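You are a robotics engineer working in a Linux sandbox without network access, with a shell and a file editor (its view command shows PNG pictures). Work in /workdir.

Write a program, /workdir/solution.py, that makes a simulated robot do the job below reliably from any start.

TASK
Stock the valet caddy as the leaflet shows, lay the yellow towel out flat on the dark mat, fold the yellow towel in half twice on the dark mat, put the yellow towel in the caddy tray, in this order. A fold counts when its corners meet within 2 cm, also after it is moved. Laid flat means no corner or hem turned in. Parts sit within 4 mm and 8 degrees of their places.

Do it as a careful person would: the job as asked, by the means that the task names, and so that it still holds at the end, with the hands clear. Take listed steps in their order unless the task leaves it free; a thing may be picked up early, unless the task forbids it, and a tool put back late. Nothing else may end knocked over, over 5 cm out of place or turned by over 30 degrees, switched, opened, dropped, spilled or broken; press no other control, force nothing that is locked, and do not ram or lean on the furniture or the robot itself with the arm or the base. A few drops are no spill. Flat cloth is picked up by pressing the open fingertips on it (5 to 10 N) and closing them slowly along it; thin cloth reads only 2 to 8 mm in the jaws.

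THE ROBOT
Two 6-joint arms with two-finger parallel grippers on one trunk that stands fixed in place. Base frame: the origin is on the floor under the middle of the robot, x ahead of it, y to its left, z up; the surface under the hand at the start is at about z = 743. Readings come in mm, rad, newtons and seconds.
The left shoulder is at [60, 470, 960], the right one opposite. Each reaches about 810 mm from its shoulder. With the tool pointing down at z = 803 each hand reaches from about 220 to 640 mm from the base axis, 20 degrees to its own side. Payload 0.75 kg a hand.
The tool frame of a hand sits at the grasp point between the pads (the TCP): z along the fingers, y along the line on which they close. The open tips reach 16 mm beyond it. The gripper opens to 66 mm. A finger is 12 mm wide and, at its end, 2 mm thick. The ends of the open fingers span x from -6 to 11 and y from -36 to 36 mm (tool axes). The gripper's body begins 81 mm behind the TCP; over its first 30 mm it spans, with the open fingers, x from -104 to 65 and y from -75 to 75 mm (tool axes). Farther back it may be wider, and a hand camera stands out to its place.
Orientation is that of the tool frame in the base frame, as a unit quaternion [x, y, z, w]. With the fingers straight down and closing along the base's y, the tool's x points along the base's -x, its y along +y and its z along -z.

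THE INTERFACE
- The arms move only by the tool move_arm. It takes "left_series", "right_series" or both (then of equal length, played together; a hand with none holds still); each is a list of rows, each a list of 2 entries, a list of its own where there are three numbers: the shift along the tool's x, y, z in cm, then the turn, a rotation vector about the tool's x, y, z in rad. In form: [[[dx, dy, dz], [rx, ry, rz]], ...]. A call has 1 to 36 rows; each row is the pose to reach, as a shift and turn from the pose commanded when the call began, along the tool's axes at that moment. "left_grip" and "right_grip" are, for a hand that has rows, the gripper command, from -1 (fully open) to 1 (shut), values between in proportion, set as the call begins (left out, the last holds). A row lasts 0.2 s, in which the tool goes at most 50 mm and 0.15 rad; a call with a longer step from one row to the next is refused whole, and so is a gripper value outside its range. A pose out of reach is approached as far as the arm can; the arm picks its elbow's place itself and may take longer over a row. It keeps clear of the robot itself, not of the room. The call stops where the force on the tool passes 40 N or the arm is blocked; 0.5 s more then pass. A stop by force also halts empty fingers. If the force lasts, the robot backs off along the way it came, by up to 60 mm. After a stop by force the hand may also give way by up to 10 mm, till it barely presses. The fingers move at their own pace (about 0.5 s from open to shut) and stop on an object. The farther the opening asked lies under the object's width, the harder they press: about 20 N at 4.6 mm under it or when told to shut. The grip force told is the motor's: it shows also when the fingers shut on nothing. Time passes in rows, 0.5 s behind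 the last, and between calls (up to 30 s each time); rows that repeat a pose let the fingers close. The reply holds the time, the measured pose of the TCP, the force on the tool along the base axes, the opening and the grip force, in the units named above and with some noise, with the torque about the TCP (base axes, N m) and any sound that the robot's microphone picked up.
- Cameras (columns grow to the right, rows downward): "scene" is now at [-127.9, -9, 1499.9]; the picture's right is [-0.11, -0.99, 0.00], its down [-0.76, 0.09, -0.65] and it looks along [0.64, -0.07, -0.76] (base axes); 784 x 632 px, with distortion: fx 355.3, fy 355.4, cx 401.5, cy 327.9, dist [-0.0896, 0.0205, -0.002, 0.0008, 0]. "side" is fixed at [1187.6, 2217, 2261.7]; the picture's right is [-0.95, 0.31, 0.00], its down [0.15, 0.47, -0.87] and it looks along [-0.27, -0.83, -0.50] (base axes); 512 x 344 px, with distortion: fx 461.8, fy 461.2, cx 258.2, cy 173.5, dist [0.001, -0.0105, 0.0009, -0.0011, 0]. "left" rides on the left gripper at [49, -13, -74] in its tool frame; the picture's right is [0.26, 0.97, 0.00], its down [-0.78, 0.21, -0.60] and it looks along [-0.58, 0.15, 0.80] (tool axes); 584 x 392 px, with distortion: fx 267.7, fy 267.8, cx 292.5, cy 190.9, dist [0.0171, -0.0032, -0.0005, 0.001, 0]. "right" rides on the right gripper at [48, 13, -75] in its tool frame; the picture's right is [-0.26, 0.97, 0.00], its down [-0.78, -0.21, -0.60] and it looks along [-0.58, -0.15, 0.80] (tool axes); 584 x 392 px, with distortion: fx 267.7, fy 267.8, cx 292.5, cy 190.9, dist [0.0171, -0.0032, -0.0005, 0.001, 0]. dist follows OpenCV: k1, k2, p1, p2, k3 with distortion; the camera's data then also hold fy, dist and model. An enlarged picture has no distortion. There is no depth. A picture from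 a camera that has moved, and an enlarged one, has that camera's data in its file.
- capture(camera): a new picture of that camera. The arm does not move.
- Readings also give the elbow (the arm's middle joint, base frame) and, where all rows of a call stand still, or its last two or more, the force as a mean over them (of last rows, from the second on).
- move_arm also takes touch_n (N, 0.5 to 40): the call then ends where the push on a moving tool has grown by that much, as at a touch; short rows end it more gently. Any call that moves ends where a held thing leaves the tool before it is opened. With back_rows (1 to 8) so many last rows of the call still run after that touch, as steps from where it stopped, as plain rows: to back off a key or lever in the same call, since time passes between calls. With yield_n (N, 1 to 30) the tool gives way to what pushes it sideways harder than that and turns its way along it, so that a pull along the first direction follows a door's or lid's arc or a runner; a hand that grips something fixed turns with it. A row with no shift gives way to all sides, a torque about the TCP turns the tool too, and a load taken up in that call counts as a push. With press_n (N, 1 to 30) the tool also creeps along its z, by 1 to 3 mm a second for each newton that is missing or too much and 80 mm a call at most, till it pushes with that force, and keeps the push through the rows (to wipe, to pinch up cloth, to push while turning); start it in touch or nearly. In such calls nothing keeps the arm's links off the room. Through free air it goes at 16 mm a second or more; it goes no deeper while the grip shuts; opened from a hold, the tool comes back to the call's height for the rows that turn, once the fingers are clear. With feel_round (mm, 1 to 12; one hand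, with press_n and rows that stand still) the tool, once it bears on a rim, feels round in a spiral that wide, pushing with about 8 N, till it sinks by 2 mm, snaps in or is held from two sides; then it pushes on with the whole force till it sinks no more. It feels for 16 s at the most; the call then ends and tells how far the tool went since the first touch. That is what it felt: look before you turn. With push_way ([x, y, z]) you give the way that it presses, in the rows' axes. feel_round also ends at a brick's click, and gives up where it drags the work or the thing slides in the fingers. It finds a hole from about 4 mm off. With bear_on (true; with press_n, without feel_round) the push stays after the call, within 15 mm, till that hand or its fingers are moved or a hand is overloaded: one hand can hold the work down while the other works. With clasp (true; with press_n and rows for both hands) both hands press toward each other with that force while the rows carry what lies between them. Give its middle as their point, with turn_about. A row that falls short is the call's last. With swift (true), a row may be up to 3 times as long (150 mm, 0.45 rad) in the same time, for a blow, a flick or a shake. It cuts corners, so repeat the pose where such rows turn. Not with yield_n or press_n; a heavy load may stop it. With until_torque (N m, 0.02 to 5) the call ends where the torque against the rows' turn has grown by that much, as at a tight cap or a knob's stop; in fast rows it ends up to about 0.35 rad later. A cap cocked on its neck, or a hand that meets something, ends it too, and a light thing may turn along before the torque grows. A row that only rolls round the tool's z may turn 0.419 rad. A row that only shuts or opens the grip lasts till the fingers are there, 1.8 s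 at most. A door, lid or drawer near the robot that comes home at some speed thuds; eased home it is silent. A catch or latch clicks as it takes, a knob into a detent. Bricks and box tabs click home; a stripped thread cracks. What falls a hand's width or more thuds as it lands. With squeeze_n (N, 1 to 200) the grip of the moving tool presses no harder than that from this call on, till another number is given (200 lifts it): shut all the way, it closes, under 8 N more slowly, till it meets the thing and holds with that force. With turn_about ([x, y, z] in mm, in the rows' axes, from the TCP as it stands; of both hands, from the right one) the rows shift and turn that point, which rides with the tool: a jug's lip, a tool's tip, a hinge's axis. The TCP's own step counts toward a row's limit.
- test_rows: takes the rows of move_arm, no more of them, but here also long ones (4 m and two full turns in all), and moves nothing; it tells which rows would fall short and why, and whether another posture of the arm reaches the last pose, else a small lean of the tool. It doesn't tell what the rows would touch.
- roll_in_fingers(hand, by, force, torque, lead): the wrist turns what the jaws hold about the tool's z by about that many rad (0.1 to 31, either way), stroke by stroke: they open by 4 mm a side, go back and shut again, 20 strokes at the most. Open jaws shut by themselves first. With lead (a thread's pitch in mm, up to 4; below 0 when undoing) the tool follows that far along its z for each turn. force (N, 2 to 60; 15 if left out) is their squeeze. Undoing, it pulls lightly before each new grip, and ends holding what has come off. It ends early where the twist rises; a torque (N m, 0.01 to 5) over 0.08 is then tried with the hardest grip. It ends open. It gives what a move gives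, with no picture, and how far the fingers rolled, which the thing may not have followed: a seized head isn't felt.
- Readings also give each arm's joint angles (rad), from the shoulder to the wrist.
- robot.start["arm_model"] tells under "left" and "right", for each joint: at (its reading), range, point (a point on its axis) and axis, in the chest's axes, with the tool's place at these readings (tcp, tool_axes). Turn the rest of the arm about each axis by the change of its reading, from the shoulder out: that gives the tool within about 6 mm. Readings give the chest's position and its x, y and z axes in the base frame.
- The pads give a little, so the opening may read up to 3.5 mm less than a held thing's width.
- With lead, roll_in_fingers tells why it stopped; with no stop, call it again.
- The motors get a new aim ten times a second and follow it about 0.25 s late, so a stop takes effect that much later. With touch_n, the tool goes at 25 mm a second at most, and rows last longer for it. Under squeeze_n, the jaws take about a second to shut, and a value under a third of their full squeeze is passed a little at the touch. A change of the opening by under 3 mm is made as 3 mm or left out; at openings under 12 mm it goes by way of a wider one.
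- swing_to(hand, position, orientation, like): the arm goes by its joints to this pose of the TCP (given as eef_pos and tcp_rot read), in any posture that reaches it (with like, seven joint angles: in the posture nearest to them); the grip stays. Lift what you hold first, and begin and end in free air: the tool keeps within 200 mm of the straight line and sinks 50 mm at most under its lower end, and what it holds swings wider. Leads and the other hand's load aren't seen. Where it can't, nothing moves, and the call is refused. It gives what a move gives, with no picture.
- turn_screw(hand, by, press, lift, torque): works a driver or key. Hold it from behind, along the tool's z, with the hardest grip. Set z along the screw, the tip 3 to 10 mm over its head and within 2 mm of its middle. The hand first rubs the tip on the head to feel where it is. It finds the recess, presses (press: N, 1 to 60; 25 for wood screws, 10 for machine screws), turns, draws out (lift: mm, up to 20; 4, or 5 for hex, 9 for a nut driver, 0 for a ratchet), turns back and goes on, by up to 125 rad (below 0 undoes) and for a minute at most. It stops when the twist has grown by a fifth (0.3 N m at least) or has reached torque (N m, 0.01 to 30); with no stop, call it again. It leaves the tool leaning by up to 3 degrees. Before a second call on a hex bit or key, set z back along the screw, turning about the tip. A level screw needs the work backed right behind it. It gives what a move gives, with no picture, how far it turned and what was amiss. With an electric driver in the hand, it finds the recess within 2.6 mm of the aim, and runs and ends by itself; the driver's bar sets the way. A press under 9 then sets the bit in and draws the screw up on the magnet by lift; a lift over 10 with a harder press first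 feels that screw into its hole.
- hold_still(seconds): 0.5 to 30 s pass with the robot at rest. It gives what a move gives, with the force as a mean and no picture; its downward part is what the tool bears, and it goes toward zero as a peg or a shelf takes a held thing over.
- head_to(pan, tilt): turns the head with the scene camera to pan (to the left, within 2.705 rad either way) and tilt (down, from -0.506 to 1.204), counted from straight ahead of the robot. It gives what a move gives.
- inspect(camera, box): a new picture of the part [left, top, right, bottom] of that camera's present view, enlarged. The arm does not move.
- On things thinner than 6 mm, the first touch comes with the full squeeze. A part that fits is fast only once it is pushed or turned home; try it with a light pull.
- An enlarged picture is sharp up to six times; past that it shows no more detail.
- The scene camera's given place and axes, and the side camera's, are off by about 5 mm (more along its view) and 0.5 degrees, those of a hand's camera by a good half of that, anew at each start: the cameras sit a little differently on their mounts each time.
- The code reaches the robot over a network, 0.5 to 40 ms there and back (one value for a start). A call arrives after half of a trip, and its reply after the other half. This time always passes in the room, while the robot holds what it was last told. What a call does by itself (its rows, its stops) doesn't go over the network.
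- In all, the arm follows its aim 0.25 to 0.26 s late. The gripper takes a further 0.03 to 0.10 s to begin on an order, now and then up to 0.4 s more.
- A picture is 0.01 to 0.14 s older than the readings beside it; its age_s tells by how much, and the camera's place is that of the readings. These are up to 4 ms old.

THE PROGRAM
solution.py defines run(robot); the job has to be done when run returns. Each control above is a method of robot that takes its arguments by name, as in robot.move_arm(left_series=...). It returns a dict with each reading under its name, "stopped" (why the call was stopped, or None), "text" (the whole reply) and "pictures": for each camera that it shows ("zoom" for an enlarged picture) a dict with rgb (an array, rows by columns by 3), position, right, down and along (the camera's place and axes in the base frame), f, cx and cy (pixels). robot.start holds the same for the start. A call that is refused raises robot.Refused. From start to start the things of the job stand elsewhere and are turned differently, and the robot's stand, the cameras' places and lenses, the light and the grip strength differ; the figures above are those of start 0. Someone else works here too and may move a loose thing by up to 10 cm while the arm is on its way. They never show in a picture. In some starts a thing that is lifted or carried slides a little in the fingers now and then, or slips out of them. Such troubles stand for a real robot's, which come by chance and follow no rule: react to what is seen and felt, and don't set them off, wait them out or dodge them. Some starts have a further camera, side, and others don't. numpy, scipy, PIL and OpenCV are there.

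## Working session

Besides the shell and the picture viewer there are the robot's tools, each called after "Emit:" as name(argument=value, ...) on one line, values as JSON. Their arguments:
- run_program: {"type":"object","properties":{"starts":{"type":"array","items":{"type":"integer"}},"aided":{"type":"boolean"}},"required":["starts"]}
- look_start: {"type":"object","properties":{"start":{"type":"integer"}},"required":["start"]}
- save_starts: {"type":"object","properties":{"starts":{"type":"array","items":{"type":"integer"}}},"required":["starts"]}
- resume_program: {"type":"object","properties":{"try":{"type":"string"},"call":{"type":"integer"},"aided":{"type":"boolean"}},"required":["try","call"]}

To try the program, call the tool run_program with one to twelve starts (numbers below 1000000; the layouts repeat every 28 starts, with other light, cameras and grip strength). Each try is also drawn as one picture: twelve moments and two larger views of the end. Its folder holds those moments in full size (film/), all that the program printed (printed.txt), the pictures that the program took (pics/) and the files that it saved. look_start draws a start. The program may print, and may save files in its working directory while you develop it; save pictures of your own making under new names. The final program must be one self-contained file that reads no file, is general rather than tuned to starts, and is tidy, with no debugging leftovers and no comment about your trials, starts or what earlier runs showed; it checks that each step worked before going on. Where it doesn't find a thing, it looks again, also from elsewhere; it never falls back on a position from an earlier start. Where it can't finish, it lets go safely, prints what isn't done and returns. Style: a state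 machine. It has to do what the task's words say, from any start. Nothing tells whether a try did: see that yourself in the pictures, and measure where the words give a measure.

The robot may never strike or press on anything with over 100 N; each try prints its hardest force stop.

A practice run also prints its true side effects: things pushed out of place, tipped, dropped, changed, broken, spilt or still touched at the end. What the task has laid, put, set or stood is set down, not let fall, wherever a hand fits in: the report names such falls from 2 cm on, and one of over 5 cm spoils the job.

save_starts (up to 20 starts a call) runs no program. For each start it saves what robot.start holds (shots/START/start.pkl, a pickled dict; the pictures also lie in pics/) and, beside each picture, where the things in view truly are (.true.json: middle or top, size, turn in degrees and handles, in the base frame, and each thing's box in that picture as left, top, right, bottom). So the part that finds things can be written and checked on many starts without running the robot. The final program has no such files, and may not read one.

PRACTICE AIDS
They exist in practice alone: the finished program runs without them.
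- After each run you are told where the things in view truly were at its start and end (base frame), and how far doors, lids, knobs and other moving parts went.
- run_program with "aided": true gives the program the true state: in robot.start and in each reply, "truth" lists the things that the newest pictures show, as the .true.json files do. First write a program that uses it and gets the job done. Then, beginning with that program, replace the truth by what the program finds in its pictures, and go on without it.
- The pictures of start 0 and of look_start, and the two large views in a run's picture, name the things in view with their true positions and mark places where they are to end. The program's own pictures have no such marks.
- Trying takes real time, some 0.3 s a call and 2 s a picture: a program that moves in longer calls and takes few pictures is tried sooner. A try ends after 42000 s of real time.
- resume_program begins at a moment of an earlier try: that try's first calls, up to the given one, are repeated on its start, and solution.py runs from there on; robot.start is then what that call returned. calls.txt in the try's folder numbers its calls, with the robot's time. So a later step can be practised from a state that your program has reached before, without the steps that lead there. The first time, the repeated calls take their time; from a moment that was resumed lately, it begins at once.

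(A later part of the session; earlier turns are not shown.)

```bash
cd /workdir; ls; wc -l src/*.py; cat exp/full.py
```

```text
dev
exp
pics
runs
shots
solution.py
src
src_044
src_046
src_047
src_048
src_081
src_089
src_094
src_110
src_113
src_114
src_117
src_129
src_135
src_136
src_137
start0
view
    32 src/00_head.py
   183 src/10_geometry.py
   347 src/20_arm.py
   140 src/30_calibration.py
   293 src/40_kit.py
   240 src/50_handling.py
   249 src/60_towel.py
   383 src/70_cloth.py
   231 src/80_stock.py
   502 src/90_towel_job.py
    35 src/95_run.py
  2635 total
LAY={0: (0, [484, -532], 0.47), 1: (0, [439, -522], 0.7), 2: (0, [498, -536], -0.02), 3: (0, [388, -419], -1.68), 4: (0, [420, -564], -0.82), 5: (0, [531, -583], -0.54), 6: (0, [467, -399], -1.2), 7: (0, [491, -479], -1.45), 8: (0, [418, -484], 0.28), 9: (0, [474, -373], -0.98), 10: (0, [502, -479], -2.95), 11: (0, [420, -424], 0.03), 12: (0, [402, -473], -0.68), 13: (0, [350, -482], 0.1), 14: (0, [414, -460], -1.27), 15: (0, [440, -464], 1.19), 16: (0, [397, -395], 0.12), 17: (0, [453, -480], -1.75), 18: (0, [405, -509], 0.28), 19: (0, [394, -407], 1.54), 20: (0, [442, -457], -1.68), 21: (0, [417, -451], -1.52), 22: (0, [368, -381], 1.68), 23: (0, [476, -385], 0.35), 24: (0, [471, -518], -1.26), 25: (0, [513, -365], -0.21), 26: (0, [473, -358], 2.88), 27: (0, [501, -549], 0.45)}
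def LAYOUT(job): return min(LAY, key=lambda n: length(job.caddy.origin - LAY[n][1]) + 100 * abs(wrap(job.caddy.yaw - LAY[n][2])))
def VARIANT(job): return LAYOUT(job)
BUDGET = 2150; LAX = True
def watch(job, state):
    if _time.time() - Dev.cur.t0 > BUDGET - {State.DRAW_OUT:900,State.SPREAD:500,State.FOLD_ONCE:300,State.FOLD_AGAIN:300}.get(state,0) and state < State.STOW: raise Over
    trace('==', state.name)
    if job.caddy: save_job(job)
def blame(t): trace('TROUBLE' if isinstance(t, Trouble) else 'CRASH', t if isinstance(t, Trouble) else _tb.format_exc()[-700:].replace('\n', ' '))
_ct = Job.check_tray
def check_tray(job):
    _ct(job); trace('== DONE'); snap('done', at(job.left_at, 760.), (130, 130, 20)); return State.FIND_TOWEL
Job.check_tray = check_tray
_run = run
def main(robot):
    Dev.jaws = False
    with suppress(Over): _run(robot)
run=guarded(main)
```

```bash
cd /workdir; cat src/90_towel_job.py
```

```text
EASY_REACH = np.array([428.0, 0.0])         # both hands reach the near and far hem of a towel that lies here
FOLDING = [(190, 170), (146, 110), (118, 92)]    # the fingertips' way: short of the other end, and height
OVERLAP = np.array([0.0, 0.0])              # a corner is laid so far beyond the one under it, as the layers creep
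RIDGE_OPENING = 50.0
PAT = 15.0                                  # the layer that stands out the most is pushed in so far
STRIP = np.tile([WHOLE, HALF], 2)
ASIDE = 0.52                                # the left hand's tilt that makes room for the right


class Job(Stocking):
    """The further states, which spread, fold and stow the towel."""

    def __init__(self, robot):
        super().__init__(robot)
        self.towel = None       # its outline as last seen
        self.left_at = None     # where it was last put down
        self.shunned = None     # a point at which it has no corner to be taken
        self.layered = False    # whether its corners may lie on one another
        self.turns = {}         # for each hand that holds a corner, the yaw at which to lay it
        self.lip = False        # whether its far hem was left standing up
        self.inset = HEM_INSET  # how far from its corners that hem was held
        self.drawn = None       # the way along which it was drawn into the tray
        self.tended = []        # the hems that have been stretched since it was laid
        self.spreads = 0        # how often it has been spread since it was opened out

    def free_near(self, spot, room=SIDE / 2 + 92):
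        """The point nearest to a spot that leaves some room between itself and the stocked caddy."""
        return np.array([spot[0], max([spot[1]] + [foot[1] + room for _, foot in self.standing()])])

    def on_mat_near(self, spot):
        """The like, for the middle of the towel when it is to lie wholly on the mat."""
        play = MAT_HALF - SIDE / 2 - [9, 12]
        return np.clip(self.free_near(spot), self.mat.origin - play, self.mat.origin + play)

    def on_mat(self, outline):
        return bool(np.all(np.abs(self.mat.local(outline.border)) < MAT_HALF + 2 * FRINGE))

    def seek_towel(self):
        spots = [self.left_at] * (self.left_at is not None) + list(self.mat.world([[100, 370], [0, 0], [0, -400]]))
        for spot in spots:
            self.towel = scan(self.rig, self.rig.arms, spot, 430 if self.towel else 330)
            if len(self.towel.border):
                self.left_at = self.towel.middle
                return self.towel
        raise Trouble("the towel is not to be seen")

    def find_towel(self):
        """Looks at the towel and decides what it needs next."""
        for arm in self.rig.arms:
            arm.obstacles = self.standing()
        outline = self.seek_towel()
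        towel('scan')  # dev
        if abs(outline.box()[0].yaw) > 0.5 or not outline.measures(WHOLE, 90, 25, 90):
            return State.DRAW_OUT
        flat, lipped = outline.is_flat(), self.lip and outline.measures(WHOLE, 32, 12, 24)
        if flat and abs(outline.box()[0].yaw) < 0.2 and self.on_mat(outline):
            return State.FOLD_ONCE
        if lipped:
            return State.TURN_BACK
        if not flat and any(self.stretchings()):
            return State.STRETCH
        if LAX and outline.measures(WHOLE, 32, 12, 24): return State.FOLD_ONCE  # dev
        return State.SPREAD if outline.flaw(*NEAR_HEM) < 40 and self.spreads < 3 else State.DRAW_OUT

    def corner_pinch(self, arm, corner, inward, along, turn, laid_yaw, slide=STILL):
        """The place at which to pinch near a corner, so that the hand has about the laid yaw
        once it has made a turn."""
        middle = corner + (FLAP + PINCH_OPENING / 2) * inward + HEM_INSET * along
        return pinch_place(arm, middle, inward, self.level_at(middle) + 1.5, laid_yaw - turn, stroke=slide)

    def draw_out(self):
        """Hangs the towel from its best corner and draws it out along the bench."""
        rig, (left, right) = self.rig, self.rig.arms
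        inner, scale = (self.towel.middle, 40) if self.shunned is None else (self.shunned, 8)
        for corner in sorted(self.towel.corners(), key=lambda corner: corner.flaw - length(corner.point - inner) / scale):
            along, inward = sorted(corner.ways, key=lambda way: way @ across(corner.inward))
            turn = wrap(-math.pi / 4 - bearing(inward))
            slides = [-45 * along - 25 * inward, -45 * along, -70 * inward] * self.layered + [STILL]
            pinches = ((self.corner_pinch(left, corner.point, inward, along, turn, -0.7 * math.pi, slide), slide) for slide in slides)
            place, slide = next(((place, slide) for place, slide in pinches if place), (None, None))
            if place:
                break
        else:
            return self.fetch()
        trace('corner', corner.point, corner.flaw, corner.parts, place.yaw, turn, 'slide', slide)  # dev
        rig.rest(right)
        self.shunned = place.tip[:2]
        if not pinch(rig, left, place, slide):
            raise Trouble("the fingers did not catch the towel")
        drop = math.sqrt(2) * SIDE - 40
        start = np.array([max(self.mat.origin[0] - 120, 325), max(self.mat.origin[1] - 170, -160)])
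        yaw = min(place.yaw + turn + 2 * math.pi * np.arange(-1, 2), key=lambda yaw: abs(yaw + 0.7))
        self.left_at, self.shunned, self.spreads = np.array([start[0], 180.0]), None, 0
        lead(rig, {left: [at(place.tip[:2] + 50 * corner.inward, MAT_Z + drop + 25)]}, speed=160)
        lead(rig, {left: [at(start, MAT_Z + drop + 25)]}, {left: yaw}, pause=4)
        lead(rig, {left: [[start[0], y, MAT_Z + z] for y, z in ((start[1] + 100, drop - 40), (290, 50), (350, 25))]})
        towel('kite')  # dev
        return State.DOUBLE

    def fetch(self):
        """Brings a towel whose corners the left hand does not reach to the middle."""
        rig, outline = self.rig, self.towel
        points = outline.border + 35 * unit(outline.middle - outline.border)
        arm = min(rig.arms, key=lambda arm: length(outline.middle - arm.shoulder[:2]))
        middle = min([outline.middle, *points], key=lambda point: max(length(point - arm.shoulder[:2]), 580))
        rig.rest(rig.other(arm))
        places = [pinch_place(arm, middle, across(heading(yaw)), CLOTH_Z + 8, yaw)
                  for yaw in arm.azimuth(middle) + np.arange(-2.4, 2.5, 0.4)]
        if not pinch(rig, arm, max(filter(None, places), default=None,
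                                   key=lambda place: clearance(place, PINCH_OPENING, self.standing()))):
            raise Trouble("the fingers did not catch the towel")
        self.lay_down([arm])
        return State.FIND_TOWEL

    def double(self):
        """Takes the towel's trailing corner with the other hand and lays the towel down
        doubled, so that a corner next to the first one stands out on top."""
        rig, (left, right) = self.rig, self.rig.arms
        held = left.place.tip[:2]
        outline = glance(rig, right, held - 1.15 * SIDE * LEFTWARD)
        tip = outline.border[length(outline.border - held).argmax()]
        near = outline.border[length(outline.border - tip) < 80]
        inward = unit(unit(near - tip).sum(0))
        trace('tip', tip, length(tip - held), inward, [(c.point, c.flaw) for c in outline.corners()[:1]])  # dev
        self.layered = bool(length(tip - held) < 1.05 * SIDE)
        if self.layered:
            raise Trouble("the towel is not held by a corner")
        for middle, way in ((tip + 56 * inward - 13 * across(inward), inward), (tip + 35 * inward, across(inward))):
            if pinch(rig, right, pinch_place(right, middle, way, self.level_at(middle) + 1.5, 0.3)):
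                break
        else:
            raise Trouble("the fingers did not catch the towel")
        drop, width = 0.72 * SIDE, span(rig) - 2
        end = np.array([DECK_X + drop + 125, max(self.mat.origin[1] + 55, -90)])
        track = laying(end, AHEAD, drop, 70.0, 24.0)
        lifted = at(between_hands(rig) - 50 * LEFTWARD, track[0, 2])
        self.left_at = end - 80 * AHEAD
        lead(rig, abreast(rig, [lifted, track[0] + [45, 10, 0]], width),
             {right: right.place.yaw + wrap(math.pi / 2 - bearing(inward))})
        width = tauten(rig, 365.0)
        lead(rig, abreast(rig, track[:1], width), pause=3)
        towel('hang1')  # dev
        lead(rig, abreast(rig, track[1:], width), speed=110)
        unpinch(rig, {right: -LEFTWARD})
        towel('triangle')  # dev
        return State.TAKE_SECOND

    def take_second(self):
        """Takes the corner next to the one that the left hand holds."""
        rig, (left, right) = self.rig, self.rig.arms
        held = left.place.tip[:2]
        outline = glance(rig, right, held - [0.65 * SIDE, 0.65 * SIDE])
        corners = [corner for corner in outline.corners() if 0.72 < length(corner.point - held) / SIDE < 1.06]
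        trace('second', [(c.point, c.flaw, length(c.point - held)) for c in corners[:2]])  # dev
        if not corners or corners[0].flaw > 8:
            raise Trouble("no second corner of the towel stands out")
        corner = corners[0]
        along, inward = sorted(corner.ways, key=lambda way: -way @ (held - corner.point))
        turn = -bearing(inward)
        place, laid_yaw = self.corner_pinch(right, corner.point, inward, along, turn, math.pi / 2), left.place.yaw + math.pi / 4
        if length(corner.point - held) < 270:
            lead(rig, {left: [left.place.tip + 10 * UP]}, tilts={left: 0.5}, speed=10)
        if not pinch(rig, right, place):
            raise Trouble("the fingers did not catch the towel")
        self.turns = {left: laid_yaw, right: place.yaw + turn}
        return State.OPEN_OUT

    def open_out(self):
        """Lifts the towel by the two corners and lays it out toward the robot."""
        rig, middle = self.rig, self.on_mat_near(EASY_REACH)
        track = laying(middle - (SIDE / 2 - 42 - FLAP) * AHEAD, -AHEAD, SIDE - 47 - FLAP, 60.0, 23.0)
        top, width = track[0, 2], min(span(rig), SIDE - 2 * HEM_INSET - 20)
        way = unit((rig.left.place.tip - rig.right.place.tip)[:2])
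        self.left_at = middle
        lead(rig, abreast(rig, [at(between_hands(rig) + 60 * AHEAD, top)], width, way))
        lead(rig, abreast(rig, [at(middle, top)], width), self.turns)
        width = tauten(rig, SIDE - HEM_INSET)
        lead(rig, abreast(rig, track[:1], width), pause=4)
        lead(rig, abreast(rig, track[1:], width), speed=110)
        towel('laid2'); trace('span', span(rig), width)  # dev
        unpinch(rig, {arm: -AHEAD + 0.25 * arm.side * LEFTWARD for arm in rig.arms})
        self.tended, self.lip = [], False
        return State.FIND_TOWEL

    def stretchings(self):
        """The slack hems that are in reach and have not been stretched yet, the worst first; each
        with the hands' places at its ends and their strokes."""
        slacks = {hem: self.towel.slack(hem) for hem in (LEFT_HEM, NEAR_HEM, RIGHT_HEM, FAR_HEM) if hem not in self.tended}
        trace('slacks', *slacks.items())  # dev
        for hem in sorted((hem for hem in slacks if slacks[hem].sum() > 10), key=lambda hem: -slacks[hem] @ [1, 2]):
            (ends, outward), (short, hollow), places, strokes = self.towel.ends(hem), slacks[hem], {}, {}
            for arm, end, other in zip(self.rig.arms, ends, ends[::-1]):
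                way = unit(end - other)     # pleats lie where the towel was held, so a near end goes further
                strokes[arm] = ((0.5 - 0.4 * way @ AHEAD) * short + 0.7 * hollow + 3) * way + 3 * outward
                places[arm] = drag_place(arm, at(end, self.level_at(end) + LAYER), arm.azimuth(end), strokes[arm])
            if all(places.values()):
                yield hem, places, strokes

    def stretch(self):
        """Draws the ends of a hem apart, which opens pleats and pulls out what is tucked in between them."""
        hem, places, strokes = next(self.stretchings())
        trace('HEM', hem, *strokes.values())  # dev
        self.tended.append(hem)
        pull_apart(self.rig, places, strokes)
        return State.FIND_TOWEL

    def turn_over(self, hem, depths, middle, pitch):
        """Takes a hem with one fingertip of each hand standing so deep within it, the first depth
        that catches it, and lays the towel out around a middle with that hem on the other side.
        Returns where the fingertips are to let go."""
        rig, way, grasps = self.rig, AHEAD if hem == NEAR_HEM else -AHEAD, []
        corners, inward = self.towel.hem(*hem)
        spots = {arm: corner + FRINGE * inward + self.inset * unit(other - corner)
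                 for arm, corner, other in zip(rig.arms, corners, corners[::-1])}

        def place(arm, depth):
            held = spots[arm] + depth * inward
            return scoop_place(arm, held, np.sign(depth) * inward, self.level_at(held), int(depth > 0), -arm.side * math.pi / 2)

        hover(rig, {arm: place(arm, depths[0]) for arm in rig.arms}, SCOOP_OPENING)
        for arm in rig.arms:
            for depth in depths:
                scoop(rig, arm, place(arm, depth), np.sign(depth) * inward)
                trace('ERR hem', arm.name, depth, arm.width)  # dev
                if has_cloth(arm):
                    grasps.append(max(depth, 16.0))
                    break
            else:
                raise Trouble("the fingers did not catch the towel's hem")
        self.left_at, self.tended, self.lip = middle, [], hem == NEAR_HEM
        track = laying(middle + (SIDE / 2 - min(grasps)) * way, way, SIDE - min(grasps), 50.0, 14.0)
        width = hoist(rig, inward, at([EASY_REACH[0], middle[1]], track[0, 2]), wrap(bearing(way) - bearing(inward)))
        if hem == FAR_HEM:
            width = tauten(rig, SIDE - self.inset)
        lead(rig, abreast(rig, track[:1], width), pause=4)
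        towel('hang'); trace('ERR tips', rig.left.place.tip, rig.right.place.tip)  # dev
        lead(rig, abreast(rig, track[1:], width), leans=dict.fromkeys(rig.arms, -pitch * way), speed=110)
        towel('laid')  # dev
        return abreast(rig, at(track[-1], CLOTH_Z + 5), width)

    def spread(self):
        """Turns the towel over by its near hem, so that what was tucked under comes to lie on top.
        The scooped hem keeps a crease and is left standing up as a lip."""
        self.spreads += 1
        self.inset = 22.0 + min(self.towel.raggedness(NEAR_HEM, 60) / 2, 18)
        middle = self.on_mat_near(EASY_REACH).clip([0, -25], [413, 25])
        unroll(self.rig, self.turn_over(NEAR_HEM, [HEM_GRASP], middle, 0.0), AHEAD)
        return State.FIND_TOWEL

    def turn_back(self):
        """Turns the towel over onto the mat by the lip, which bends the crease out of it."""
        middle, self.lip = self.on_mat_near(EASY_REACH + [12, 0]), False
        room = middle[0] - SIDE / 2 - DECK_X
        self.turn_over(FAR_HEM, [-8.0, HEM_GRASP], middle, 0.3 if room > 110 else 0.05)
< truncated lines 255-258 >
... def fold_once(self):
        """Pinches the towel up along its middle, so that its halves fall together, and lays it
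        down with its ends near and far and its open side to the right."""
        rig, corners = self.rig, self.towel.quad()
        near_end = max(DECK_X + 105, self.mat.origin[0] - MAT_HALF[0] + 25)
        end = self.free_near([near_end + SIDE / 2, max(-40, self.mat.origin[1] - 50)], 244.0).clip(None, [math.inf, 0])
        sides = corners[:2].mean(0), corners[2:].mean(0)
        line = unit(sides[0] - sides[1])
        c = towel('before'); Dev.before = c; trace('ERR true', corners.mean(0) - c[:, :2].mean(0))  # dev
        pinch_together(rig, {arm: pinch_place(arm, side - arm.side * 50 * line, across(line), CLOTH_Z, -math.pi / 2)
                             for arm, side in zip(rig.arms, sides)}, RIDGE_OPENING)
        track, tilts = skimming(end, LEFTWARD, SIDE / 2 - 14), {rig.left: 0.25}
        self.left_at, self.shunned, self.layered = end - SIDE / 6 * LEFTWARD, end, True
        width = hoist(rig, STILL, at(end - 60 * LEFTWARD, track[0, 2] + 10), wrap(math.pi - bearing(line)), tilts)
        lead(rig, abreast(rig, track[:1], width, -AHEAD), tilts=tilts, speed=80, pause=3)
        towel('hung'); trace('ERR end', end, rig.left.place.tip, rig.right.place.tip); jaws(rig, rig.left); jaws(rig, rig.right)  # dev
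        lead(rig, abreast(rig, track[1:], width, -AHEAD), tilts=tilts, speed=80)
        towel('fold1')  # dev
        let_lie(rig, dict.fromkeys(rig.arms, 0.5 * LEFTWARD))
        self.withdraw()
        return State.MATCH_ONCE

    def match_once(self):
        """Lays the upper half's edge on the lower half's at both ends. Slack would push it out
        again, and is therefore drawn round the crease."""
        rig, arm, level = self.rig, self.rig.right, MAT_Z + 2 * LAYER
        rig.rest(rig.left)
        trace('FOLD turned', fold_dist(towel('turned')))  # dev
        if not self.seek_towel().measures(STRIP, 45, 25, 35):
            raise Trouble("the first fold is not even")
        rig.rest(rig.left)
        for number in (NEAR_RIGHT, FAR_RIGHT):
            corner, outwards = self.towel.corner(number)
            side, end = sorted(outwards, key=lambda way: way @ LEFTWARD)
            slack = match_edges(rig, arm, over_corner(arm, corner, outwards, level), side[None], 0.0)[0]
            towel('swept')  # dev
            by_crease = drag_place(arm, at(corner - 60 * end - (SIDE / 2 - 40) * side, level), arm.place.yaw, -slack * side)
            if slack > 8 and by_crease:
                with Drag(rig, arm, by_crease) as drag:
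                    drag.to(drag.spot - (slack - 2) * side, tries=3)
                trace('VARIANT slack', round(slack)); towel('matched')  # dev
        if not self.seek_towel().measures(STRIP, 45, 25, 35):
            raise Trouble("the first fold is not even")
        return State.FOLD_AGAIN

    def take_end(self):
        """Scoops up both layers of the folded towel's near end; returns how far each hand holds it
        from its corner, inward and to the left."""
        rig, (left, right), offsets = self.rig, self.rig.arms, {}
        corners, inward = self.towel.hem(*NEAR_HEM)
        corners = dict(zip(rig.arms, corners))

        def place(arm, attempt=0):
            inset, tilt, more_dip = (-20, ASIDE, 0.05) if arm is left else (24, 0.0, 0.0)
            grasp = END_GRASP + 4 * attempt
            held = corners[arm] + (FRINGE + grasp) * inward + inset * across(inward)
            return scoop_place(arm, held, inward, MAT_Z, 2, -math.pi / 2, tilt, grasp, more_dip + 0.03 * attempt)

        hover(rig, {arm: place(arm) for arm in rig.arms}, SCOOP_OPENING)
        for arm, least, most in ((right, 2.3, 8.5), (left, 1.2, 20.0)):
            for attempt in range(3):
                held = scoop(rig, arm, place(arm, attempt), inward, END_GRASP + 4 * attempt)
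                trace('ERR scooped', arm.name, arm.width)  # dev
                if least < arm.width < most:
                    break
            if not has_cloth(arm):
                raise Trouble("the fingers did not catch the towel's end")
            offsets[arm] = Frame(corners[arm], bearing(inward)).local(held)
        return offsets

    def fold_again(self):
        """Lifts the near end and draws it back till the far one is in easy reach; then lays it on that one."""
        rig, (left, right), corners = self.rig, self.rig.arms, self.towel.quad()
        way = unit(np.array([1, -1, -1, 1]) @ corners)
        offsets = self.take_end()
        width, line = 0.99 * span(rig), unit((left.place.tip - right.place.tip)[:2])
        ahead = max(EASY_REACH[0], self.mat.origin[0] - 42) - between_hands(rig)[0]
        far_end = Frame(between_hands(rig) + ahead * way, bearing(way))
        track = [at(far_end.world([-back, 0]), MAT_Z + height) for back, height in [(ahead - 10, 70)] + FOLDING]
        self.left_at, self.shunned = far_end.world([-SIDE / 4, 0]), far_end.world([-SIDE / 2, SIDE / 4])
        towel('held'); trace('ERR held', *offsets.values(), [arm.width for arm in rig.arms])  # dev
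        lead(rig, abreast(rig, track[:2], width, line), tilts={left: ASIDE}, speed=90, pause=2)
        towel('pulled')  # dev
        guess = far_end.world([25, -width / 2 - offsets[right][1]])
        for tilt, stops in ((-0.22, track[2:]), (-0.36, [track[-1] - at(15 * across(way), 0.0)])):
            lead(rig, abreast(rig, stops, width, line), tilts={left: ASIDE, right: tilt}, speed=90, pause=3)
            view = rig.look(right)
            under = Outline([view], guess, 200).corner_near(guess, [-way, across(way)])
            keep('lower', view, guess=guess, side=-1); trace('ERR lower', guess, under)  # dev
            if under is not None:
                break
        else:
            raise Trouble("the towel's far end is not to be seen")
        spot = Frame(under, far_end.yaw).world(offsets[right] * [-1, 1] + OVERLAP)
        ends = {arm: at(spot + shift, MAT_Z + 4 * LAYER + 7)
                for arm, shift in ((right, 0), (left, (offsets[right] - offsets[left])[0] * way + width * across(way)))}
        yaw = far_end.yaw - math.pi / 2
        shy = 0.13 * (clearance(Place(np.zeros(3), yaw).with_tip(ends[right]), SCOOP_OPENING, right.obstacles) < 6)
        lead(rig, {arm: [end + at(-75 * way, 58.0), end + at(-45 * way, 30.0), end + 6 * UP] for arm, end in ends.items()},
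             dict.fromkeys(ends, yaw), {left: ASIDE + shy, right: shy}, {right: -0.6 * way}, speed=70, pause=2)
        for _ in range(2):
            rig.go({arm: arm.place.with_tip(end) for arm, end in ends.items()}, speed=30, pause=2)
        towel('placed'); trace('ERR tips', *[arm.place.tip - end for arm, end in ends.items()])  # dev
        let_lie(rig, dict.fromkeys(ends, way))
        self.withdraw()
        return State.MATCH_AGAIN

    def square_up(self, outwards, level, room=math.inf):
        """Pats the layers flush on both sides of the corner that these ways lead out of. The fingers
        stay within some room of where the towel was laid."""
        rig, middle = self.rig, self.left_at
        for outward, along in (outwards, outwards[::-1]):
            edge = self.towel.outermost(outward, along) - 10 * along
            beside = min(7.0, room - (edge - middle) @ outward)
            trace('PAT', outward, beside, np.ptp(self.towel.border @ outward))  # dev
            pat_edge(rig, rig.right, edge + beside * outward, -(beside + PAT) * outward, level)
            self.towel = scan(rig, [rig.right], middle, 330)
            towel('patted')  # dev

    def match_again(self):
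        """Strokes the top corner flat and lays it on the others."""
        rig, level = self.rig, MAT_Z + 4 * LAYER
        if not self.seek_towel().measures(HALF, 35, 35, 40) or self.towel.seam() > 0.22:
            raise Trouble("the second fold is not even")
        trace('FRAME', self.towel.box()[0].yaw); trace('FOLD rough', fold_dist(towel('rough')))  # dev
        rig.rest(rig.left)
        corner, outwards = self.towel.corner(FAR_RIGHT)
        stroke_out(rig, rig.right, corner, unit([2, 1] @ outwards), level)
        towel('smoothed')  # dev
        even = self.seek_towel().measures(HALF, 30, 25, 30)
        trace('FRAME', self.towel.box()[0].yaw); trace('FOLD2', fold_dist(towel('fold2')))  # dev
        if not even:
            raise Trouble("the second fold is not even")
        self.square_up(outwards[::-1], MAT_Z)
        return State.STOW

    def withdraw(self):
        """Raises both hands and parts them."""
        self.rig.go({arm: arm.within_reach(arm.place.at_height(HOVER_Z).shifted([-20, 90 * arm.side, 0]))
                     for arm in self.rig.arms})

    def stowings(self, held, inward):
        """The ways to take the folded towel at a point and draw it over a rim squarely into the tray,
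        the best first: the hand's first and last place and the way in which it goes to the last."""
        arm, packet = self.rig.right, Frame(self.towel.quad().mean(0), bearing(inward) - math.pi / 2)
        for quarters, roll in itertools.product((2, 3, 1), (-math.pi / 2, math.pi / 2)):
            grip = scoop_place(arm, held, inward, MAT_Z, 4, roll, grasp=STACK_GRASP)
            laid = Frame(self.caddy.world(TRAY_MIDDLE), self.caddy.yaw + quarters * math.pi / 2)
            end, way = laid.world(packet.local(held) - [6, 19]), -across(heading(laid.yaw))
            corners_hidden = abs(wrap(laid.yaw - 2.1 - arm.azimuth(end))) > 2.5
            if grip is None or corners_hidden or over_rim(end, way)[0, 0] < DECK_X + 45:
                continue
            yaw = arm.azimuth(end) + wrap(grip.yaw + laid.yaw - packet.yaw - arm.azimuth(end))
            last = Place(np.zeros(3), yaw, grip.tilt * heading(yaw)).with_tip(at(end, TRAY_Z + 14))
            gap = min(clearance(place, SCOOP_OPENING, arm.obstacles) for place in (last, last.shifted(at(10 * way, 20.0))))
            if gap > 5 and abs(yaw - arm.azimuth(end)) < 2.2 and arm.reaches(last, last.shifted(at(25 * way, 30.0))):
                trace('LAID', quarters, roll, laid.yaw - packet.yaw + self.towel.box()[0].yaw, 0)  # dev
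                yield grip, last, way

    def stow(self):
        """Takes the folded towel by the crease that wraps all its layers and draws it over the rim into the tray."""
        rig, arm = self.rig, self.rig.right
        rig.rest(rig.left)
        self.locate_caddy()
        corners, inward = self.towel.hem(*NEAR_HEM)
        place, last, way = next(self.stowings(np.mean(corners, 0) + STACK_GRASP * inward, inward), [None] * 3)
        if place is None:
            raise Trouble("the folded towel or the tray is out of reach")
        held = scoop(rig, arm, place, inward, STACK_GRASP)
        if not has_cloth(arm):
            raise Trouble("the fingers did not catch the folded towel")
        trace('FOLD held', fold_dist(towel('held3')), arm.width, place.tilt)  # dev
        drop, tilts, self.drawn = STACK_DROP, {arm: place.tilt}, way
        track = over_rim(last.tip[:2], way)
        high = HOLE_Z + BOTTLE.height + drop + 45
        self.left_at, self.shunned = self.caddy.world(TRAY_MIDDLE), track[-1, :2] - SIDE / 4 * across(way)
        lead(rig, {arm: [at(held + 20 * inward, MAT_Z + 0.5 * drop), at(held + 0.6 * drop * inward, MAT_Z + drop),
                         at(held + 0.6 * drop * inward, high)]}, tilts=tilts, speed=90)
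        lead(rig, {arm: [at(track[0], high)]}, {arm: last.yaw}, tilts, speed=100)
        lead(rig, {arm: track[:1]}, tilts=tilts, pause=3)
        lead(rig, {arm: track[1:]}, tilts=tilts, speed=70)
        trace('FOLD in', fold_dist(towel('in'))); jaws(rig, arm)  # dev
        let_lie(rig, {arm: 0.6 * way})
        return State.CHECK_TRAY

    def check_tray(self):
        """Lays the top corner, which creeps as the towel is moved, on the others again."""
        rig, arm = self.rig, self.rig.right
        self.towel = scan(rig, [arm], self.left_at, 330)
        c = towel('tray'); trace('TRAY', self.caddy.local(self.towel.middle) - TRAY_MIDDLE, fold_dist(c))  # dev
        if self.towel.measures(HALF, 45, 35, 50):
            number = length(self.towel.quad() - self.shunned).argmax()
            corner, outwards = self.towel.corner(number)
            self.square_up(outwards[np.argsort(-outwards @ self.drawn)], TRAY_Z, TRAY_HALF - 13)
            overhang = np.where(outwards @ self.drawn < -0.5, 5.0, -3.0)
            match_edges(rig, arm, over_corner(arm, corner, outwards, TRAY_Z + 4 * LAYER), outwards, overhang)
            self.towel = scan(rig, [arm], self.left_at, 330)
            trace('FINAL', fold_dist(towel('tidied')))  # dev
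            self.square_up(outwards[np.argsort(-outwards @ self.drawn)], TRAY_Z, TRAY_HALF - 13)  # dev
        if not self.towel.measures(HALF, 45, 35, 50):
            raise Trouble("the towel does not lie folded in the tray")
        rig.rest(arm)
        return State.DONE

    def lay_down(self, holders):
        """Puts down the towel, however it hangs from the hands, where both reach it."""
        rig = self.rig
        if len(holders) == 2 and span(rig) < 200:
            rig.stay([holders.pop()], 3, opening=SCOOP_OPENING)
        for arm in set(rig.arms) - set(holders):
            rig.rest(arm)
        drop = SIDE if len(holders) == 2 else 1.3 * SIDE
        yaws = {arm: np.clip(arm.place.yaw, *arm.azimuth(EASY_REACH) + np.array([-2.0, 2.0])) for arm in holders}
        width = min(span(rig), SIDE - 2 * HEM_INSET) * (len(holders) - 1)
        track = np.array([at(EASY_REACH + [x, 0], MAT_Z + z) for x, z in ((170, drop + 30), (150, 0.8 * drop), (-110, 15))])
        self.left_at, self.shunned = EASY_REACH, track[-1, :2]
        lead(rig, {arm: [at(arm.place.tip, track[0, 2]), *abreast(rig, track, width)[arm]] for arm in holders}, yaws)
        let_lie(rig, {arm: -AHEAD for arm in holders})

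    def let_go(self):
        """Puts down whatever the hands hold."""
        super().let_go()
        holders = [arm for arm in self.rig.arms if has_cloth(arm)]
        if any(arm.place.tip[2] > MAT_Z + 45 for arm in holders):
            self.lay_down(holders)
        elif holders:
            self.shunned = holders[0].place.tip[:2]
            let_lie(self.rig, {arm: STILL for arm in holders})

    def recover(self):
        """Lets go with care; failing that, lowers the hands that hold the towel where they are and opens them."""
        for _ in range(2):
            with suppress(Trouble):
                return self.let_go()
        for arm in self.rig.arms:
            if not arm.load:
                with suppress(Trouble):
                    self.rig.move({arm: arm.within_reach(arm.place.at_height(min(arm.place.point[2], HOVER_Z)))}, speed=60)
                with suppress(Trouble):
                    self.rig.stay([arm], 3, opening=SCOOP_OPENING)

    def stand_clear(self):
        for arm in self.rig.arms:
            with suppress(Trouble):
                self.rig.rest(arm)
```

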